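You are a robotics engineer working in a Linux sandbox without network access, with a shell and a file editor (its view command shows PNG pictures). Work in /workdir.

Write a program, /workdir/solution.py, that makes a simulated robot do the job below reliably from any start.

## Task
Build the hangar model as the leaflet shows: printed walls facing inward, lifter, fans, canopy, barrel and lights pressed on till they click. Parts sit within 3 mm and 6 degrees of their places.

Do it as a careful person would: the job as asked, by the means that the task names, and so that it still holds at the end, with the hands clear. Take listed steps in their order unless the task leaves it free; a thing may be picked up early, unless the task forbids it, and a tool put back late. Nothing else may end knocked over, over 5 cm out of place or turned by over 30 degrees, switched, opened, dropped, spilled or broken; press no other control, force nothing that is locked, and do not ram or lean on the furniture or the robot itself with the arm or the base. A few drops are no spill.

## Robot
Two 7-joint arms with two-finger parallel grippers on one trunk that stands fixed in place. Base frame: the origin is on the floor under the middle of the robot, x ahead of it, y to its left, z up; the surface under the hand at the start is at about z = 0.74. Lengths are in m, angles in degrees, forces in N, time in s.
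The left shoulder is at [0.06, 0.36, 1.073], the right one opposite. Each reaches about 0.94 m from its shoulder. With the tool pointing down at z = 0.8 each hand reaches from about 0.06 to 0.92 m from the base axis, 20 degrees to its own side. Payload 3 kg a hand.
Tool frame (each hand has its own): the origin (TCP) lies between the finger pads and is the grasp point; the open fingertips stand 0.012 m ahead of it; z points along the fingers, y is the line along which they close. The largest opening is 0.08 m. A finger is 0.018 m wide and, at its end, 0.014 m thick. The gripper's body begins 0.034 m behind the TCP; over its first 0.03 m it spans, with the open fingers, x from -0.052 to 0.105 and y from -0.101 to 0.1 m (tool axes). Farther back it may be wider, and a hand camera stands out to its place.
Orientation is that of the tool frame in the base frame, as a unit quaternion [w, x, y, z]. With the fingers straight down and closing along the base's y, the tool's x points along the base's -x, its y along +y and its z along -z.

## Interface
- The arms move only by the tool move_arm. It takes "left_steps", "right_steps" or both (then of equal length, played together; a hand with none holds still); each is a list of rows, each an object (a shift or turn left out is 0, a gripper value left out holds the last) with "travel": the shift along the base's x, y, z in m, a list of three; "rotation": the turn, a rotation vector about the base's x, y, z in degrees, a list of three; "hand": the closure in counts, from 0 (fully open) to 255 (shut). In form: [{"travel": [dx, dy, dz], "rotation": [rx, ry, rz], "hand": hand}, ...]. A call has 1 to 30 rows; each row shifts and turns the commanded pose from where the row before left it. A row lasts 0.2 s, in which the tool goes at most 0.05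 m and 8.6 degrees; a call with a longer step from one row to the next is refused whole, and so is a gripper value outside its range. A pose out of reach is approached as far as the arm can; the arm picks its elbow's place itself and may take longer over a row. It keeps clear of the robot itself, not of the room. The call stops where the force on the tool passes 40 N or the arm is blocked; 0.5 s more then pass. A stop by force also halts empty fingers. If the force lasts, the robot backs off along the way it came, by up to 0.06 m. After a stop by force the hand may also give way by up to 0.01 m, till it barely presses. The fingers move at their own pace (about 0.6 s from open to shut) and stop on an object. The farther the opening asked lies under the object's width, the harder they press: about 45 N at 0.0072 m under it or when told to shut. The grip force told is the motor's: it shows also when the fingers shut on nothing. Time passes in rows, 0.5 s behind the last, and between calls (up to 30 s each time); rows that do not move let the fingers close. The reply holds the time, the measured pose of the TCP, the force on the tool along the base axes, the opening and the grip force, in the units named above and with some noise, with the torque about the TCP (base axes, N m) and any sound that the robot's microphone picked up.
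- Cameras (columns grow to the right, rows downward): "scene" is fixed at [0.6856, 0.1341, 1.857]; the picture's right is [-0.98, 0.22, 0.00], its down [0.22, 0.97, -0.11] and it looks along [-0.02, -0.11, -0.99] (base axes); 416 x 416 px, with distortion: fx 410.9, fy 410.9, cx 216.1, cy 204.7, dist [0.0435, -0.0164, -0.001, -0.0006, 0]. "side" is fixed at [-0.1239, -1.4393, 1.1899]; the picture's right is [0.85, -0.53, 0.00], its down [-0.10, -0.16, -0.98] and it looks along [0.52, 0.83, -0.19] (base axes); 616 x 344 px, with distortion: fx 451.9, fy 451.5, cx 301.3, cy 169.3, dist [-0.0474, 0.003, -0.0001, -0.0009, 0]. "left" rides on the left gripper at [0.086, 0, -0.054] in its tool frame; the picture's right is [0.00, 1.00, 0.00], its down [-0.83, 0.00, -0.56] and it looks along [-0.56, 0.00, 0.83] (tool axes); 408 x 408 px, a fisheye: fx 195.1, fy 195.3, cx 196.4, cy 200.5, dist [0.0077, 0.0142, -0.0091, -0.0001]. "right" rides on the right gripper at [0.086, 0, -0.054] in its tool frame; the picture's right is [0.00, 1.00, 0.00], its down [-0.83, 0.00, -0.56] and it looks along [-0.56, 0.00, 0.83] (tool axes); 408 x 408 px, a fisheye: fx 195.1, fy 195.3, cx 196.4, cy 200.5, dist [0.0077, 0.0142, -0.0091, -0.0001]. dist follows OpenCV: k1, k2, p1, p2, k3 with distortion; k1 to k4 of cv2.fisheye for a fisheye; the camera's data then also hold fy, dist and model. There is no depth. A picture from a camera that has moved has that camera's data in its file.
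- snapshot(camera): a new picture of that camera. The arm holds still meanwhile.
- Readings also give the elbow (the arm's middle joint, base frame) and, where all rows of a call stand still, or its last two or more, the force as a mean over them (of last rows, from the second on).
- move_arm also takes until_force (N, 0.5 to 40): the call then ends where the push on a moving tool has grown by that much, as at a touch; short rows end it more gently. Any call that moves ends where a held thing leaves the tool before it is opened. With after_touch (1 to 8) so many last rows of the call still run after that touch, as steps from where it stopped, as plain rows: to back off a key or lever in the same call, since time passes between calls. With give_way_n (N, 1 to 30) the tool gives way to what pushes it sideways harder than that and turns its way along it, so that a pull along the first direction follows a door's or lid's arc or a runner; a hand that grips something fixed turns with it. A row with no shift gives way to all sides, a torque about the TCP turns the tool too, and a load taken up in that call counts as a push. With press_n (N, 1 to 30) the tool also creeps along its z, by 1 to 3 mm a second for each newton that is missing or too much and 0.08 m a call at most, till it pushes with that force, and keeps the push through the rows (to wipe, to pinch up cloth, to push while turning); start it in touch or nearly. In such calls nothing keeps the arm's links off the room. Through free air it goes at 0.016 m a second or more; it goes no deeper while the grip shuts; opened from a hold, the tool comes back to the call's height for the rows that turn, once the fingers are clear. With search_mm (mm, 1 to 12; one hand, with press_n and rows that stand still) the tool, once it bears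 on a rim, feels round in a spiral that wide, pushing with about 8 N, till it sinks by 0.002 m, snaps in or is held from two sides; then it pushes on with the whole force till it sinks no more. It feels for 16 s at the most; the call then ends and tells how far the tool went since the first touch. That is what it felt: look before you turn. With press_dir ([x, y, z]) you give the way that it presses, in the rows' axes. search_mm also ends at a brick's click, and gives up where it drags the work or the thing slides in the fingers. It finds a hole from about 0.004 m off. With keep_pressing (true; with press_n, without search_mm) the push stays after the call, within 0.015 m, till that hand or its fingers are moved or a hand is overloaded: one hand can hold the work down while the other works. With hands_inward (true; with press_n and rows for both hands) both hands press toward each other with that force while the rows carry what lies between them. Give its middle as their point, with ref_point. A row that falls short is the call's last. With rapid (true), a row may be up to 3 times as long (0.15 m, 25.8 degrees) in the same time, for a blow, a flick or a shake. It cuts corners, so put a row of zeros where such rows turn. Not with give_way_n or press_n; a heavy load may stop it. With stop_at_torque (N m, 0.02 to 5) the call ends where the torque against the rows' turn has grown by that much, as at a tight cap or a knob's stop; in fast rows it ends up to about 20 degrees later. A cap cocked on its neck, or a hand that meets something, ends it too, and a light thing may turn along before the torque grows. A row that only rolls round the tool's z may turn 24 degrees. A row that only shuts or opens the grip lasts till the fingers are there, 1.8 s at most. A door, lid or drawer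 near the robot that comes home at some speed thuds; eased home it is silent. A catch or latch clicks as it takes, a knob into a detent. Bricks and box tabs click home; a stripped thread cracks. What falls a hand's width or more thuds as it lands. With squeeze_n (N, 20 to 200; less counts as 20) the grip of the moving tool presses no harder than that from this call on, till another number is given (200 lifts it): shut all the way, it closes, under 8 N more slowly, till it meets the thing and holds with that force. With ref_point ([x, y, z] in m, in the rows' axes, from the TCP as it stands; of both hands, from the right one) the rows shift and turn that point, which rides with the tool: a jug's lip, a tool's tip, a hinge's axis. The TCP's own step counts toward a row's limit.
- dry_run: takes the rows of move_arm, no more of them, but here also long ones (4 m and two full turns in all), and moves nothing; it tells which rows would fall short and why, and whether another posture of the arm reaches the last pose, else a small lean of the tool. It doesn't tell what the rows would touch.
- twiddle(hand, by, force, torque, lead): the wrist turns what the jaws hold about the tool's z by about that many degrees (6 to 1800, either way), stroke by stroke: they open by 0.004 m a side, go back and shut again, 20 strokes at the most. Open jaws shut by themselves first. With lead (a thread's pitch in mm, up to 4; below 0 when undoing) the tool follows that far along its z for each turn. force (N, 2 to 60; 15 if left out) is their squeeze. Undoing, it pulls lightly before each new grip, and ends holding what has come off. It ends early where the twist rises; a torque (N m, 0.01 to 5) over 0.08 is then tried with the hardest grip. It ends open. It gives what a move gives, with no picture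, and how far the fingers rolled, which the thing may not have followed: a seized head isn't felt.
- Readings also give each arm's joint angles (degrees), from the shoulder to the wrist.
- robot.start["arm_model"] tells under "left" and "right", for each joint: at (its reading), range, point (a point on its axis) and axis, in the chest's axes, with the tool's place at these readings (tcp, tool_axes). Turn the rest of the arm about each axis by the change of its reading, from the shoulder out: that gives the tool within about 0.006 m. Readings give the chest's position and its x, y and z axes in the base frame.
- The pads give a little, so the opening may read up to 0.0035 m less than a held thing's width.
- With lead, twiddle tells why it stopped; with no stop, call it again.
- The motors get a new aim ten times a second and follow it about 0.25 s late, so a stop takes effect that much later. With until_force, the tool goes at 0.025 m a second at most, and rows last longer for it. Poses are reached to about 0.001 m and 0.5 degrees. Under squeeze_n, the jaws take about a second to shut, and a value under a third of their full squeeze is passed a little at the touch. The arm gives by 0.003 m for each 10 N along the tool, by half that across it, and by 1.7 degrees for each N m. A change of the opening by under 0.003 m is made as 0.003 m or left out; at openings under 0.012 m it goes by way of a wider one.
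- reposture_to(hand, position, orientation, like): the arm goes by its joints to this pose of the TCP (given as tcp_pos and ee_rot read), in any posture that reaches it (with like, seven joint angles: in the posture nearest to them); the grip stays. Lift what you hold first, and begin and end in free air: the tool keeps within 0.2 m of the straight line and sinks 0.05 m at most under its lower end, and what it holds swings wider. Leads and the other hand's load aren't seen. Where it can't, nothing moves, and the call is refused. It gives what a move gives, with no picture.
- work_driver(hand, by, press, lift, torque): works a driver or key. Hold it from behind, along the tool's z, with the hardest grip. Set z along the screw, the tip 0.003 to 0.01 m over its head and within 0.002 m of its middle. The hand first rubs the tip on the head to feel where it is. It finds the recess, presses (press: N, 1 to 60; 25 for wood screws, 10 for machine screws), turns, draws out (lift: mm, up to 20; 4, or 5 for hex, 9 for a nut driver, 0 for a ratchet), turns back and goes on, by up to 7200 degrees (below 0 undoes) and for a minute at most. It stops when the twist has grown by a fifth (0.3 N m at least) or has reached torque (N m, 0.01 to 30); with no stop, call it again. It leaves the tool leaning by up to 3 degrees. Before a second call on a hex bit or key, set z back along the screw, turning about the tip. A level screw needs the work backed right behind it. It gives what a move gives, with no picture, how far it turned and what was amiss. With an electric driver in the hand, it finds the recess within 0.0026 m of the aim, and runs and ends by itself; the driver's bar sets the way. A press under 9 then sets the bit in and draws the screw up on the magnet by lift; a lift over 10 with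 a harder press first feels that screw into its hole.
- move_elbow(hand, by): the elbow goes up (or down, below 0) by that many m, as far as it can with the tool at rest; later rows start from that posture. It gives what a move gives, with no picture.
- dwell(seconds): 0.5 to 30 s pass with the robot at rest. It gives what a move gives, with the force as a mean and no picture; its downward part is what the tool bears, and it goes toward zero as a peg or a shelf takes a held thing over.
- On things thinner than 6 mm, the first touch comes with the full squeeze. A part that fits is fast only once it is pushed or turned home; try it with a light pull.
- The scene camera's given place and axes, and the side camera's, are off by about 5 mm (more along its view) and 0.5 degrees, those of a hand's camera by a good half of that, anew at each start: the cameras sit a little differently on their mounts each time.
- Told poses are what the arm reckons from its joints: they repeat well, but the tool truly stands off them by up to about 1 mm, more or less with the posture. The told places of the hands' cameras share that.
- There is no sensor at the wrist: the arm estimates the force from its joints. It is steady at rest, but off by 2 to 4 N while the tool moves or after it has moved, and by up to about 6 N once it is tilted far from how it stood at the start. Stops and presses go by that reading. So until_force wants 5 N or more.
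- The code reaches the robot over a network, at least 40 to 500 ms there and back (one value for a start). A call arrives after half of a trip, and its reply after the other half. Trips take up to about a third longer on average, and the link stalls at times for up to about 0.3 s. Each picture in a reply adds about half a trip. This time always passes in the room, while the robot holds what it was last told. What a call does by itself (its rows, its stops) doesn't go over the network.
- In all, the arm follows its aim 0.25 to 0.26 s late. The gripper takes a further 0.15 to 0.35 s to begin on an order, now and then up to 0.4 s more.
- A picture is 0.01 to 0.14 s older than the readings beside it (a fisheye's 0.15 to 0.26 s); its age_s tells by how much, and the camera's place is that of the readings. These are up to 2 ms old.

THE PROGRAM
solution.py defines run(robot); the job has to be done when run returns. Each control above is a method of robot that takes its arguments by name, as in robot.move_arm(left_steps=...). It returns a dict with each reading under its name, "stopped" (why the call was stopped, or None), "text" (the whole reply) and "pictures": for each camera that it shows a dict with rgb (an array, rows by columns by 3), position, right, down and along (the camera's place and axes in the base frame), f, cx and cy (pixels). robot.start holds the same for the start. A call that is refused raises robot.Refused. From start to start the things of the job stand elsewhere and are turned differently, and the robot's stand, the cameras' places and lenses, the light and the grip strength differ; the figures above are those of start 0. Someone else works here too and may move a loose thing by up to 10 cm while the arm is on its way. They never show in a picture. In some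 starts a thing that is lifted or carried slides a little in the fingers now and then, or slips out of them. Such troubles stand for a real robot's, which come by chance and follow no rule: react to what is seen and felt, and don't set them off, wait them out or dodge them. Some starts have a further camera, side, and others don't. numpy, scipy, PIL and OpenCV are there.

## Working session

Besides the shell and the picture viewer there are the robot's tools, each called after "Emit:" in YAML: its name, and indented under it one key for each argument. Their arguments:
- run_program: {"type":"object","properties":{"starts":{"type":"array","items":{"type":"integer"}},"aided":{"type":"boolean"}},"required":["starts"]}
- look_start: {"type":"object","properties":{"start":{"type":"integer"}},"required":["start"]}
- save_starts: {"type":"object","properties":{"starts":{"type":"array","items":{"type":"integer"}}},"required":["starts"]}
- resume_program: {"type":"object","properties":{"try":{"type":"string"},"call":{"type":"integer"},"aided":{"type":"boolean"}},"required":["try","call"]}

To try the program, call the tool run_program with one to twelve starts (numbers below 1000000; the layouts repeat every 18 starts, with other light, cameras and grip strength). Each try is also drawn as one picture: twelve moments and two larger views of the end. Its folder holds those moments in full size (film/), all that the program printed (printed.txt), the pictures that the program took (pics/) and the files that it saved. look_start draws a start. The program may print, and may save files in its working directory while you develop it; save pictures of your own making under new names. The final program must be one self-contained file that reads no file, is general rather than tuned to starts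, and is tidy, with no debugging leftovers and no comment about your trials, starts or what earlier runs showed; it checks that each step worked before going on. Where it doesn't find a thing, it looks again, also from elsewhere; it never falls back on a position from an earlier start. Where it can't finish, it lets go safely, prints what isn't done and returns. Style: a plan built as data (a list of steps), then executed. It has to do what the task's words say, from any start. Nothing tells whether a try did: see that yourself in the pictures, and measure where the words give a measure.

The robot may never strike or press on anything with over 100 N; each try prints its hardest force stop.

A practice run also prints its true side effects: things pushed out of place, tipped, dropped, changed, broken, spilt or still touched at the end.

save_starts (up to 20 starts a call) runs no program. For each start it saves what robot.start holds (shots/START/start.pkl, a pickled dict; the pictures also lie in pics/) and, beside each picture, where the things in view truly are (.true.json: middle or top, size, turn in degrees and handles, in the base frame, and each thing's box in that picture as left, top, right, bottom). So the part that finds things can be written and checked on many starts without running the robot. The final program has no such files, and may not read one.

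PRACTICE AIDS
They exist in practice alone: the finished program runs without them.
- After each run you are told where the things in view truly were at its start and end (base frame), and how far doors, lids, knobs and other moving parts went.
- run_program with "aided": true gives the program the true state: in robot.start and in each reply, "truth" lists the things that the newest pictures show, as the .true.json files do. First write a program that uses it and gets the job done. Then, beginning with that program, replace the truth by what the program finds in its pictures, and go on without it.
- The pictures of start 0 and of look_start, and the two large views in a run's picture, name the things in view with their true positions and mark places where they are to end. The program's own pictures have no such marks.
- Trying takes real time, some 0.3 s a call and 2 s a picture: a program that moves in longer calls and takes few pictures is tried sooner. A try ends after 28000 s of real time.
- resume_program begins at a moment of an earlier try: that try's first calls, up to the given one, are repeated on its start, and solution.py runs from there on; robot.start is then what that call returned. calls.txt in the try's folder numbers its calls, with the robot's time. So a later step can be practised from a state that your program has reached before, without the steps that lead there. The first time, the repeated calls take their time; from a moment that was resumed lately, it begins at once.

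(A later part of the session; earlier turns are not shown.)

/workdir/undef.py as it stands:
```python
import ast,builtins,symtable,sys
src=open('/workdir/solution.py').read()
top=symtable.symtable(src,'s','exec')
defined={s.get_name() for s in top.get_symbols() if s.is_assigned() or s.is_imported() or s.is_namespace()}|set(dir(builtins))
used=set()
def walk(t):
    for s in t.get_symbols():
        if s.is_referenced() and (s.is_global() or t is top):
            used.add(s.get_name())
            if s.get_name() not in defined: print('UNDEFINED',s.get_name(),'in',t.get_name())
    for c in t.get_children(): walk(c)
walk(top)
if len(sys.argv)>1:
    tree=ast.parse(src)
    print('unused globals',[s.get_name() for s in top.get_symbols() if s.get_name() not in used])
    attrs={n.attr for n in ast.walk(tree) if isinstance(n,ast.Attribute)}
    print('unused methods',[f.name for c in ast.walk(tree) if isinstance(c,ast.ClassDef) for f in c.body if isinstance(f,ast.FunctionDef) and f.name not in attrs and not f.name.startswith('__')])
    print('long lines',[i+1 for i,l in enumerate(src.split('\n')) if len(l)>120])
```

```bash
cd /workdir && ls && cat build.sh && wc -l src/*.py
```

```text
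build.sh
cam.py
cmp28.py
d13.sh
data.py
dev.py
e1.py
ed.py
lg.sh
mont.py
pfit.py
pics
rect.py
runs
rv.py
shots
sm.sh
solution.py
src
src_025
start0
t1.py
t10.py
t11.py
t12.py
t13.py
t14.py
t15.py
t16.py
t17.py
t18.py
t19.py
t2.py
t20.py
t21.py
t22.py
t23.py
t24.py
t25.py
t26.py
t27.py
t28.py
t29.py
t3.py
t30.py
t31.py
t32.py
t33.py
t34.py
t35.py
t36.py
t37.py
t38.py
t39.py
t4.py
t40.py
t41.py
t42.py
t43.py
t44.py
t45.py
t46.py
t47.py
t48.py
t49.py
t5.py
t50.py
t51.py
t52.py
t53.py
t54.py
t55.py
t56.py
t6.py
t7.py
t8.py
t9.py
tt.py
undef.py
v
x_press.py
xlib.py
#!/bin/sh
# build.sh [final] | build.sh 'RESUME="runs/009_start1/state3.pkl"'
cd /workdir
cat src/p*.py > solution.py
if [ "$1" != final ]; then cat src/z_debug.py >> solution.py; echo "$1" >> solution.py; python3 undef.py; else python3 undef.py all; fi
   238 src/p1_geom.py
   186 src/p2_models.py
   224 src/p3_vision.py
   355 src/p4_find.py
   231 src/p5_arm.py
   296 src/p6_plan.py
   236 src/p7_bench.py
   557 src/p8_build.py
   133 src/z_debug.py
  2456 total
```

```bash
cd /workdir && cat src/p7_bench.py src/p8_build.py
```

```text
# ---------------------------------------------------------------- what is where

KIT = [RAIL, HULL] + 4 * [PILLAR] + [BARREL, CANOPY] + 2 * [LIGHT] + 2 * [FAN]
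WALL_SHARE, PART_SHARE, HOLDER_SHARE, HELD_SHARE = 0.45, 0.33, 0.28, 0.15
TOLERANCE = 3 * MM, 6


def nearest(views, point, count):
    showing = [view for view in views if view.framed(view.project(point), 15)]
    return sorted(showing, key=lambda view: np.linalg.norm(view.pose[:3, 3] - point))[:count]


class Bench:
    """The things on the table, as last seen."""

    def __init__(self, base):
        self.base, self.middle = Thing(BASE, base), base[:3, 3].copy()
        self.mat = self.leaflet = self.holder = None
        self.parts = []

    def things(self, *but):
        return [t for t in [self.mat, self.base, self.leaflet, self.holder] + self.parts if t and t not in but]

    @property
    def floor(self):
        return Floor([slab for slab in (self.mat, self.base) if slab])

    @property
    def table(self):
        x, y = self.middle[:2]
        return ground_grid((x - TABLE_IN_FRONT, x + TABLE_BEHIND), (y - TABLE_HALF_WIDTH, y + TABLE_HALF_WIDTH),
                           TABLE_Z, 4 * MM)

    def on_table(self, T):
        x, y = T[:2, 3] - self.middle[:2]
        return bool(0.02 - TABLE_IN_FRONT < x < TABLE_BEHIND - 0.02 and abs(y) < TABLE_HALF_WIDTH - 0.02)

    def relief(self, *but):
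        return Relief(self.middle, self.things(*but))

    def covers(self, *but):
        edge = [(MAT.shape, shifted(self.mat.pose, -Z * 2.5 * MM))] if self.mat else []
        return [t.cover for t in self.things(self.mat, self.base, *but)] + [(POST_SHAPE, self.base.pose)] + edge

    def witnesses(self, views, *but):
        return [Witness(view, self.covers(*but)) for view in views]

    def move(self, support, T):
        """Notes a new pose of the holder, or of the base with what is built on it."""
        for part in self.parts:
            if part.built and support is self.base:
                part.pose = T @ inverse(support.pose) @ part.pose
        support.pose = T

    def measure(self, support, views, *but):
        """Measures the base or the holder anew. Tells whether it shows."""
        covers = [part.cover for part in self.parts if part not in but]
        height, least = (PLATE_Z, BASE_SHARE) if support is self.base else (self.mat.pose[2, 3], HOLDER_SHARE)
        T, share = fit_edges([view.behind(covers) for view in views], support.kind.shape, support.pose,
                             level_at(height, 1 * MM, 0.002), (6, 4, 3, 2, 1.5))
        if share > least:
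            self.move(support, T)
        return share > least

    @property
    def slots(self):
        return [self.holder.pose @ pose(np.array([0, y, 6]) * MM) for y in SLOTS]

    def slot_poses(self, wall, turns):
        """The wall's poses in the free slots, facing either way and turned by so many quarters in its plane."""
        shape = wall.kind.shape
        stands = [shifted(T, Z * np.ptp(shape.corners @ T[2, :3]) / 2 - shape.centre) for T in quarter_turns(shape)]
        poses = [slot @ way @ stands[k] for slot in self.slots for way in HOLDER.symmetries for k in turns]
        others = [other for other in self.parts if other is not wall and other.kind in WALLS]
        return np.reshape([T for T in poses if all(np.linalg.norm(apply(T, shape.centre) - other.centre) > 0.03
                                                   for other in others)], (-1, 4, 4))

    def loose(self, kind):
        return [part for part in self.parts if part.kind is kind and not part.built]

    def missing(self):
        have = [thing.kind for thing in self.things()]
        return list((Counter([MAT, LEAFLET, HOLDER, *WALLS] + KIT) - Counter(have)).elements())

    def find_missing(self, views):
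        """Notes what the views show for sure. Gives hunches for the rest, the likeliest first."""
        hunches = []
        self.mat = self.mat or self.find_mat(views)
        self.leaflet = self.leaflet or self.find_leaflet(views)
        if self.mat and not self.holder:
            self.holder = self.find_holder(views)
            self.parts += self.walls_in_holder(views) if self.holder else []
        for kinds in ([RAIL], [HULL], [PILLAR], [BARREL, CANOPY, LIGHT, FAN]):
            wanted = Counter(kind for kind in self.missing() if kind in kinds)
            witnesses = self.witnesses(views) if wanted else []
            found = [(seen, kind) for kind, count in wanted.items()
                     for seen in sightings(kind, witnesses, self.floor, self.table, count) if self.on_table(seen.pose)]
            for best, kind in sorted(found, key=lambda option: -option[0].quality):
                part = Thing(kind, best.pose)
                if best.convincing and self.lacks(part):
                    self.parts.append(part)
                hunches += [(best.paint + best.edges, part)] * int(best.paint > 0.03)
        hunches += [hunch for kind in self.missing() if kind in WALLS for hunch in self.wall_hunches(kind, views)]
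        return [part for _, part in sorted(hunches, key=lambda hunch: -hunch[0])]

    def wall_hunches(self, kind, views):
        """A missing wall may stand in the holder another way round, or lie where its paints show."""
        if not self.holder:
            return []
        witnesses, rng = self.witnesses(views), np.random.default_rng(1)
        poses = [T for up in kind.ups for T in guesses(kind, up, witnesses, self.floor, self.table, 10, rng)]
        hunches = [(0.15, Thing(kind, self.holder.pose @ turn(X, 90)))]
        for share, T in sorted(((paint_share(witnesses, kind.shape, T), T) for T in poses), key=lambda pair: -pair[0]):
            wall = Thing(kind, T)
            if all(np.linalg.norm(wall.centre - other.centre) > 0.08 for _, other in hunches):
                hunches.append((share, wall))
        return hunches

    def lacks(self, part):
        return part.kind in self.missing() and not any(map(part.overlaps, self.parts))

    def find_mat(self, views):
        green = ground_evidence(self.witnesses(views), "green", self.table + Z * 0.01)
        centre = self.table.reshape(-1, 3)[cv2.blur(green, (200, 75), borderType=cv2.BORDER_CONSTANT).argmax()]
        guess = pose(centre + Z * 0.01) @ turn(Z, -90)
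        T, share = fit_edges(views, MAT.shape, guess, level_at(guess[2, 3], 1e-5, 1e-5), (6, 4, 3, 2))
        return Thing(MAT, T) if share > 0.25 else None

    def find_leaflet(self, views):
        """Finds the line where the paper meets the table."""
        witnesses = self.witnesses(views)
        bare = np.maximum(*(ground_evidence(witnesses, paint, self.table) for paint in ("wood", "green")))
        paper = cv2.blur(-bare, (106, 3), borderType=cv2.BORDER_CONSTANT)
        rise = np.where(self.table[..., 0] > self.middle[0] + 0.1, 1.5 * paper - np.roll(paper, 3, 0), -9)
        foot = self.table.reshape(-1, 3)[rise.argmax()] - X * 6 * MM
        return Thing(LEAFLET, pose(foot) @ turn(Z, -90))

    def find_holder(self, views):
        """Finds the wooden oblong that shows against the mat."""
        grid, witnesses, options = self.table + Z * 0.02, self.witnesses(views), []
        wood = ground_evidence(witnesses, "wood", grid) * (self.floor.height(grid) > TABLE_Z)
        for yaw in range(0, 180, 6):
            local = np.abs(apply(turn(Z, -yaw), ground_grid((-0.1, 0.101), (-0.1, 0.101), 0, 4 * MM)))
            outside = np.maximum(local[..., 0] - 0.04, local[..., 1] - 0.07)
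            match = cv2.filter2D(wood, -1, np.float32(2 * (outside < 0) - 1 * (outside < 0.012)))
            options.append((match.max(), pose(grid.reshape(-1, 3)[match.argmax()] - Z * 0.01) @ turn(Z, yaw)))
        guess = max(options, key=lambda option: option[0])[1]
        near = nearest(views, guess[:3, 3], 4)
        T, share = max((fit_edges(near, shape, guess @ pose(Y * y * MM), resting(shape, guess))
                        for shape in (FULL_HOLDER, HOLDER.shape) for y in range(-9, 10, 3)), key=lambda fit: fit[1])
        return Thing(HOLDER, T) if share > PART_SHARE else None

    def walls_in_holder(self, views):
        """Tells by the prints which wall stands in which slot, and which way it faces."""
        slots, choices = self.slots, []
        kinds = [kind for kind in self.missing() if kind in WALLS]
        for slot in slots:
            others = [(DOOR_WALL.shape, T) for T in slots if T is not slot] + [self.holder.cover]
            near, ways = [view.behind(others) for view in views], slot @ HOLDER.symmetries
            scores = {kind: np.array([print_score(near, kind.shape, T) for T in ways]) for kind in kinds}
            choices.append({kind: (score.max(), ways[score.argmax()]) for kind, score in scores.items()})
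        best = max(itertools.permutations(choices), key=lambda order: sum(c[k][0] for c, k in zip(order, kinds)))
        return [Thing(kind, choice[kind][1]) for choice, kind in zip(best, kinds) if choice[kind][0] > 0]

    def follow(self, part, views):
        """Finds a part anew near where it was. Tells whether it did."""
        if part.kind in WALLS:
            return (part.upright and self.shows(part, part.pose, views)) or self.follow_wall(part, views)
        witnesses = self.witnesses(views, part)
        found = [sighting_near(part.kind, witnesses, self.floor, part.centre)]
        if found[0].quality < PLAIN:
            found += sightings(part.kind, witnesses, self.floor, square_round(part.centre, 0.16))
        merits = [(seen.quality + 0.3 * (seen is found[0])) * seen.convincing * self.on_table(seen.pose)
                  for seen in found]
        if any(merits):
            part.pose = found[np.argmax(merits)].pose
        return any(merits)

    def follow_wall(self, wall, views):
        """Finds a wall that has fallen, or that stands in a slot any way round."""
        shape, witnesses = wall.kind.shape, self.witnesses(views, wall)
        clear = [witness.view for witness in witnesses]
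        fits = list(fallen_fits(wall.kind, witnesses, self.floor, wall.centre))
        if np.linalg.norm(wall.centre - self.holder.centre) < 0.12 and self.measure(self.holder, views, wall):
            starts = [shifted(T, self.holder.pose[:3, 0] * x * MM)
                      for T in self.slot_poses(wall, range(4)) for x in range(-10, 11, 5)]
            fits += [fit_edges(clear, shape, T, resting(shape, T)) for T in starts]
        others = self.things(self.mat, self.base, wall)
        found = [self.sighting(wall, T, views) for T, _ in sorted(fits, key=lambda fit: -fit[1])[:20]
                 if not any(map(Thing(wall.kind, shifted(T, Z * 2 * MM)).overlaps, others))]
        found = [seen for seen in found if seen.sound and seen.edges > WALL_SHARE]
        if found:
            wall.pose = max(found, key=lambda seen: seen.quality + print_score(clear, shape, seen.pose) / 300).pose
        return bool(found)

    def in_sight(self, part, view):
        return view.behind(self.covers(part)).uncovered(apply(part.pose, part.kind.shape.skin)).mean() > 0.4

    def review(self, views, but):
        """Follows the other loose parts that ought to show in the views and don't."""
        for part in self.parts:
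            near = [view for view in nearest(views, part.centre, 3)
                    if np.linalg.norm(view.pose[:3, 3] - part.centre) < 0.25 and self.in_sight(part, view)]
            if part is not but and not part.built and len(near) > 1 and not self.shows(part, part.pose, near):
                self.follow(part, views)

    def forget(self, part):
        """Drops a part from the record, so that it is searched for; with a wall, the holder and all in it."""
        lost = [part]
        if part.kind in WALLS:
            self.holder, lost = None, [wall for kind in WALLS for wall in self.loose(kind)]
        self.parts = [other for other in self.parts if other not in lost]

    def sighting(self, part, T, views):
        shape, spread = part.kind.shape, np.repeat([0.2 * MM, 0.003], 3)
        covers, witnesses = self.covers(part), []
        seen, share = fit_edges([view.behind(covers) for view in views], shape, T,
                                lambda S: twist_between(T, S) / spread)
        for view in views:
            facing = (shape.patch * (apply(inverse(T), view.pose[:3, 3]) - shape.skin)).sum(1) > 0
            front = apply(T, shape.skin[facing])
            witnesses.append(Witness(view, [cover for cover in covers if view.hidden(front, *cover).mean() > 0.2]))
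        return Sighting(seen, paint_share(witnesses, shape, seen), share)

    def twist(self, part, view):
        """How far (degrees) a fitted part stands turned about its upright axis."""
        shape, views, prior = part.kind.shape, [view.behind(self.covers(part))], resting(part.kind.shape, part.pose, 3)
        fits = [fit_edges(views, shape, part.pose @ turn(Z, angle), prior) for angle in (0, -5, 5)]
        return gap(max(fits, key=lambda fit: fit[1])[0], part.pose)[1]

    def shows(self, part, T, views):
        """Whether the views bear out that the part has this pose."""
        seen = self.sighting(part, T, views)
        return seen.sound and np.less(gap(seen.pose, T), TOLERANCE).all()


# ---------------------------------------------------------------- the plan

@dataclass
class Step:
    """A part's place on the base (mm), and how far above it the part meets its pin, post or groove.

    A part that has to click has presses: the points along its top where a fingertip may push it home."""
    kind: Kind
    at: tuple = (0, 0, 0)
    lead: float = 0
    yaw: float = 0
    presses: tuple = ()
    action: str = "carry"

    @property
    def place(self):
        return pose(np.array(self.at) * MM) @ turn(Z, self.yaw)


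PLAN = [
    Step(BARREL, (-50, 20, 0), 8, presses=(0,)),
    Step(HULL, (27.5, -24, 0), 8, presses=(-24, 4)),
    Step(FAN, (10, 17, 5), 8, presses=(0,)),
    Step(FAN, (10, -65, 5), 8, presses=(0,)),
    Step(CANOPY, (32, -24, 20), 8, presses=(-3, 6)),
    Step(BASE, action="draw_nearer"),
    Step(PILLAR, (-95, -35, 0), 89),
    Step(PILLAR, (-95, 60, 0), 89),
    Step(PILLAR, (0, 60, 0), 89),
    Step(PILLAR, (95, 60, 0), 89),
    Step(DOOR_WALL, (47.5, 60, 0), 70),
    Step(PIPE_WALL, (-95, 12.5, 0), 70, yaw=90),
    Step(WINDOW_WALL, (-47.5, 60, 0), 70),
    Step(BASE, action="square_pillars"),
    Step(RAIL, (0, 12.5, 70), 19),
    Step(LIGHT, (95, 60, 80), 9, presses=(0,)),
    Step(LIGHT, (-95, -35, 80), 9, presses=(0,)),
]

# Tool poses over the base: ahead, height, yaw and pitch. Camera places over the table: ahead and outward.
CALIBRATION_POSES = [(0, 0.9, -20, 0), (0, 0.93, -25, 30), (-0.06, 0.9, -110, 0), (-0.11, 0.9, -25, -20),
                     (-0.07, 0.9, 60, 0)]
SWEEPS = [[(-0.25, 0.12), (-0.1, 0.17), (0.06, 0.19), (0.06, 0.39), (-0.1, 0.39), (-0.25, 0.36)],
          [(-0.34, 0.05), (-0.34, 0.29), (-0.17, 0.46), (0, 0.46), (0.12, 0.3), (-0.03, 0.27), (-0.05, 0.1)]]


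# ---------------------------------------------------------------- doing it
< truncated lines 286-483 >
... down

    def drag(self, part, stroke):
        arm = stroke.pick.arm
        arm.grip(0)
        self.go(arm, shifted(stroke.pick.tool, Z * 0.02))
        if arm.feel(-Z * 0.028, 6, 2 * MM):
            arm.move(shifted(arm.aim, -Z * 1.5 * MM))
            arm.feel((stroke.place.part - stroke.pick.part)[:3, 3], 15, 4 * MM)
            part.pose = shifted(part.pose, (arm.tool - stroke.pick.tool)[:3, 3] * (1, 1, 0))
        self.let_go(arm, 0)

    def resting_pose(self, part, T, views):
        """Measures the part under the hand, unless something hides it. Two views also tell its height."""
        shape, bench = part.kind.shape, self.bench
        views = [view.behind(bench.covers(part)) for view in views if bench.in_sight(part, view)]
        if not views:
            return T
        prior = resting(shape, T, 3 if len(views) > 1 else 1)
        fits = [fit_edges(views, shape, shifted(T, way * 2 * MM), prior) for way in (0, X, -X, Y, -Y)]
        seen, share = max(fits, key=lambda fit: fit[1] + 0.08 * (fit is fits[0]))
        if share < PART_SHARE or gap(seen, T)[0] > 4.5 * MM or not bench.shows(part, seen, views[-1:]):
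            raise Trouble(f"the {part.kind.name} isn't where it was")
        return seen @ turn(Z, np.degrees(twist_between(seen, T)[5]) * (part.kind.fold == ROUND))

    def take(self, part, stance):
        """Shuts the fingers on the part. Gives its pose in the tool's axes."""
        arm, grasp = stance.arm, stance.hold.grasp
        arm.grip(stance.opening)
        self.go(arm, self.lifted(arm, shifted(stance.tool, Z * 0.04)))
        above = arm.look()
        T = self.resting_pose(part, stance.part, [above])
        tool = T @ inverse(grasp)
        miss = (tool - arm.tool)[:3, 3]
        arm.ease(shifted(arm.aim, miss * (1, 1, 0)), shifted(arm.aim, miss + Z * 3 * MM))
        arm.move(shifted(tool, (arm.aim - arm.tool)[:3, 3]), travel=2 * MM)
        if stance.hold.pinch and arm.feel(-Z * 5 * MM, travel=0.6 * MM):
            arm.move(shifted(arm.aim, -Z * 1.5 * MM))
        part.pose = self.resting_pose(part, T, [above, arm.look()])
        slip = twist_between(arm.tool, part.pose @ inverse(grasp)) * BETWEEN_PADS
        arm.grip(0)
        if not -4.5 * MM < arm.opening - stance.hold.width < 1.5 * MM or arm.opening < 1 * MM:
            arm.grip(stance.opening)
            raise Trouble(f"the fingers missed the {part.kind.name}")
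        return nudged(np.eye(4), slip) @ grasp

    def pick(self, part, stance):
        arm = stance.arm
        arm.grasp = arm.first_grasp = self.take(part, stance)
        arm.load, arm.source = part, stance
        arm.move(shifted(arm.aim, Z * 0.025), travel=8 * MM)

    def let_go(self, arm, opening):
        if arm.load:
            arm.load.pose, arm.load = arm.tool @ arm.grasp, None
        arm.grip(opening)
        arm.move(shifted(arm.aim, Z * 0.048), travel=0.012)

    def set_down(self, stance):
        arm = stance.arm
        lead = SLOT_DEPTH * (arm.load.kind in WALLS and abs(stance.part[2, 1]) < 0.1)
        self.go(arm, shifted(stance.part @ inverse(arm.grasp), Z * (lead + 0.02)))
        self.sight_load(arm, arm.look())
        tool = stance.part @ inverse(arm.grasp)
        if lead:
            self.slide_in(arm, stance.part, lead)
        else:
            arm.feel(Z * ((tool - arm.tool)[2, 3] - 1 * MM), 6)
        self.let_go(arm, stance.opening)

    # ---- fitting

    def sight_load(self, arm, view):
        """Measures how the part sits in the fingers, where it may have slid or swung. Tells whether it shows.

        A wall held by its faces shows only its edge, which tells nothing of a swing."""
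        shape, view = arm.load.kind.shape, view.behind(self.bench.covers(arm.load))

        def fitted(slide, swing, slack):
            tool = shifted(view.tool, -Z * slide * MM) @ turn(Y, swing)
            spread = np.array([0.3 * MM * slack, 0.2 * MM, 0.5 * MM * slack, 0.002, 0.02 * slack, 0.002])
            return fit_edges([view], shape, tool @ arm.first_grasp,
                             lambda S: twist_between(tool, S @ inverse(arm.first_grasp)) / spread)[0]

        edge_on = arm.load.kind in WALLS and not arm.source.hold.pinch
        moves = list(itertools.product(range(-6, 16, 3), [0] if edge_on else range(-16, 17, 8)))
        poses = [fitted(0, 0, 0.4)] + [fitted(*move, 0.8) for move in moves]
        agreeing, total = np.transpose([crosswise_support(view, shape, T) for T in poses])
        shares = agreeing / (np.maximum(total, total[0]) + 10)
        best = np.argmax(shares - np.r_[0, 0.15 + 0.007 * np.abs(moves)[:, 1]])
        if shares[best] > HELD_SHARE:
            arm.grasp = inverse(view.tool) @ poses[best]
        return shares[best] > HELD_SHARE

    def sight(self, arm, support):
        """Measures the part in the hand and what it goes onto in one picture."""
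        view, part = arm.look(), arm.load
        if not self.sight_load(arm, view):
            raise Trouble(f"the {part.kind.name} has shifted in the fingers")
        if not self.bench.measure(support, [view.behind([(part.kind.shape, view.tool @ arm.grasp)])], part):
            raise Trouble(f"the {support.kind.name} isn't where it was")

    def slide_in(self, arm, seat, lead, tight=False):
        """Lowers the part onto its pin or into its groove, pressing it if it is tight. Tells whether it is in."""
        def short():
            return (arm.tool @ arm.grasp - seat)[2, 3]

        arm.clicks = 0
        shape, up = arm.load.kind.shape, seat[2, :3]
        foot = shape.centre - up * np.ptp(shape.corners @ up) / 2
        arm.settle(shifted(seat @ inverse(arm.grasp), Z * (lead + 2 * MM)), apply(arm.grasp, foot))
        arm.feel(-Z * (short() + 8 * MM), travel=max(1 * MM, short() / 24))
        if not tight:
            if 2.5 * MM < short() < lead - 8 * MM:
                arm.press(8)
            return short() < min(0.4 * lead, 8 * MM)
        for force in PRESS_FORCES:
            if not arm.clicks and 0 < short() < lead - 0.5 * MM:
                arm.press(force)
        if not arm.clicks:
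            self.sight_load(arm, arm.look())
        return bool(arm.clicks) or short() < lead - 1.5 * MM

    def insert(self, stance, support, lead, pokes, tight=False):
        """Puts the part in the hand onto the base or into the holder, and lets go of it."""
        arm, part, place = stance.arm, stance.arm.load, inverse(support.pose) @ stance.part

        def over(height):
            return shifted(support.pose @ place @ inverse(arm.grasp), Z * (lead + height))

        self.go(arm, over(0.022))
        for poke in pokes:
            self.sight(arm, support)
            arm.ease(over(0.018), over(8 * MM))
            self.sight(arm, support)
            if self.slide_in(arm, support.pose @ place @ poke, lead, tight):
                break
            arm.move(raised(arm.aim, over(0.018)[2, 3]), travel=5 * MM)
        else:
            raise Trouble(f"the {part.kind.name} doesn't go home")
        self.let_go(arm, stance.opening)
        part.pose = support.pose @ place

    def fit(self, step, stance):
        arm, part = stance.arm, stance.arm.load
        self.insert(stance, self.bench.base, step.lead * MM, POKES, bool(step.presses))
        view, part.built = arm.look(), True
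        self.bench.measure(self.bench.base, [view])
        if arm.clicks or any(self.press_home(part, x) for x in 2 * step.presses):
            return
        part.built = False
        if not (self.bench.shows(part, part.pose, [view]) or self.bench.shows(part, part.pose, self.views_of(part))):
            raise Trouble(f"the {part.kind.name} doesn't sit in its place")
        part.built = True
        if step.presses:
            self.flaws.append(f"the {part.kind.name} hasn't clicked")

    def press_home(self, part, x):
        """Presses with shut fingertips on the part's top, so far (mm) from its middle. Tells whether it clicked."""
        top = part.kind.shape.solids[0 if part.kind is HULL else -1].corners[:, 2].max()
        stance = self.planner(part, part.pose).push(apply(part.pose, (x * MM, 0, top)))
        arm = stance.arm
        if not arm:
            return False
        arm.clicks = 0
        arm.grip(0)
        self.go(arm, shifted(stance.tool, Z * 0.025))
        arm.ease(shifted(arm.aim, (stance.tool - arm.tool)[:3, 3] + Z * 0.018))
        if arm.feel(-Z * 0.027):
            arm.press(FINGERTIP_FORCE, 3, part.pose[:3, 1])
        arm.move(shifted(arm.aim, Z * 0.04), travel=0.01)
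        self.bench.measure(self.bench.base, [arm.look()])
        return bool(arm.clicks)

    # ---- the steps

    def carry(self, step):
        """Brings a part one stage on toward the step's place. Tells whether it now sits there."""
        if not self.bench.loose(step.kind):
            self.search()
        goal = self.bench.base.pose @ step.place
        part = min(self.bench.loose(step.kind), default=None, key=lambda p: self.planner(p, goal).direct(p.pose).cost)
        if not part:
            raise Trouble(f"no {step.kind.name} is to be seen")
        self.study(part)
        fallen = part.kind in WALLS and not part.upright
        if fallen:  # A flat wall is first stood on its side in the holder, and from there on its foot.
            flat = abs(part.pose[2, 1]) > 0.6 or part.pose[2, 2] < -0.3
            goal = self.bench.slot_poses(part, (1, 3) if flat else (0,))
        transfer = self.plan(part, goal, Planner.next_transfer)
        if not transfer:
            self.make_room(part, goal)
            return False
        self.pick(part, transfer.pick)
        if not transfer.final:
            self.set_down(transfer.place)
        elif fallen:
            self.insert(transfer.place, self.bench.holder, SLOT_DEPTH + 2 * MM, SLOT_POKES)
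        else:
            self.fit(step, transfer.place)
        return part.built

    def draw_nearer(self, _):
        """Slides the base a little toward the robot by a post if a wall's place is out of reach otherwise."""
        bench, base = self.bench, self.bench.base
        trips = [np.array([tool_pose(T[:3, 3] + Z * 0.06) for T in (wall.pose, base.pose @ step.place)])
                 for step in PLAN if step.kind in WALLS for wall in bench.loose(step.kind)]
        stretches = np.array([[arm.posture(trip)[0].max() for arm in self.arms] for trip in trips] + [[0, 0]])
        shift = (bench.middle - X * BASE_SHIFT - base.pose[:3, 3]) * (1, 1, 0)
        if stretches.min(1).max() < WRIST_REACH + 0.02 or np.linalg.norm(shift) < 8 * MM:
            return True
        goal = shifted(base.pose, shift)
        taken = Relief(bench.middle, [Thing(BASE, goal)])
        for part in bench.parts:
            if not part.built and taken.clearance(apply(part.pose, part.kind.shape.skin), 15) < -3 * MM:
                return not self.put_aside(part, goal)
        transfer = self.plan(base, goal, Planner.direct)
        if transfer:
            arm = transfer.pick.arm
            grasp = self.take(base, transfer.pick)
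            arm.feel(shift, 20, 3 * MM)
            bench.move(base, arm.tool @ grasp)
            self.let_go(arm, transfer.place.opening)
            self.look_at_base()
        return not transfer

    def twist_of(self, pillar):
        arm = self.nearest_arm(pillar.centre)
        arm.grip(FULL_OPENING)
        view = self.look_from(arm, pillar.centre + Z * 0.14)
        self.bench.measure(self.bench.base, [view])
        return self.bench.twist(pillar, view)

    def square_pillars(self, _):
        """Shuts the fingers on each pillar that a wall has turned on its post, which sets it square again."""
        for pillar in [part for part in self.bench.parts if part.kind is PILLAR]:
            twist = self.twist_of(pillar)
            transfer = twist > 2.5 and self.plan(pillar, pillar.pose, Planner.direct)
            if transfer:
                arm, opening = transfer.pick.arm, transfer.pick.opening
                arm.grip(opening)
                self.go(arm, transfer.pick.tool)
                arm.grip(0)
                self.let_go(arm, opening)
                twist = self.twist_of(pillar)
            if twist > TOLERANCE[1]:
                self.flaws.append("a pillar stands turned")
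        return True

    def free_hands(self):
        """Puts back what a hand still holds, notes where a lost part fell, and takes the hands home."""
        for arm in self.arms:
            if arm.load and arm.opening < 0.4 * arm.source.hold.width:
                arm.load.pose = self.bench.floor.lowered(arm.load.kind.shape.corners, arm.tool @ arm.grasp)
                arm.load = None
            lift = (self.lifted(arm, arm.aim) - arm.aim)[2, 3]
            if lift:
                arm.move(shifted(arm.aim, Z * min(lift + 0.01, 0.15)), travel=8 * MM)
            if arm.load:
                self.set_down(arm.source)
        self.rest()

    def give_up(self):
        """Lowers what a hand still holds onto whatever is under it and lets go."""
        for arm in self.arms:
            with contextlib.suppress(Trouble):
                if arm.load:
                    arm.feel(Z * (TABLE_Z - arm.aim[2, 3]), 6, 4 * MM)
                    self.let_go(arm, arm.source.opening)

    def do(self, step):
        """Tells whether the step got done. After trouble it starts again from what is then to be seen."""
        self.doubts, trouble = [], None
        for _ in range(CARRIES):
            try:
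                self.free_hands()
                if trouble:
                    self.look_at_base()
                    trouble = None
                if getattr(self, step.action)(step):
                    return True
            except Trouble as caught:
                trouble = caught
        self.flaws.append(str(trouble or f"the {step.kind.name} didn't get to its place"))
        return False


# Offsets from the measured place at which a part is tried in turn. A wall is put into a slot corner first.
POKES = [pose((x * MM, y * MM, 0)) @ turn(Z, yaw) for x, y, yaw in
         [(0, 0, 0), (0, 0, 0), (1.3, 0, 0), (-1.3, 0, 0), (0, 1.1, 0), (0, -1.1, 0), (0, 0, 0.6), (0, 0, -0.6)]]
SLOT_POKES = [swung(pose(Y * y * 0.3 * MM), Y * np.radians(3), DOOR_WALL.shape.centre)
              for y in sorted(range(-6, 7), key=abs)]
BETWEEN_PADS = np.array([1, 0, 1, 0, 1, 0])
PRESS_FORCES, FINGERTIP_FORCE = (14, 21, 28), 30
SLOT_DEPTH = 14 * MM
BASE_SHIFT = 0.042
TALLEST_PART = TABLE_Z + 0.095
CARRIES, RETRY_COST = 14, 0.5


def run(robot):
    builder, left = Builder(robot), PLAN
    try:
        builder.survey()
        left = list(itertools.dropwhile(builder.do, PLAN))
        builder.free_hands()
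    except Trouble as trouble:
        builder.flaws.append(str(trouble))
        builder.give_up()
    undone = [f"the {step.kind.name} isn't fitted" for step in left if step.kind is not BASE] + builder.flaws
    print("Not done: " + "; ".join(undone) if undone else "The hangar is built.")
```

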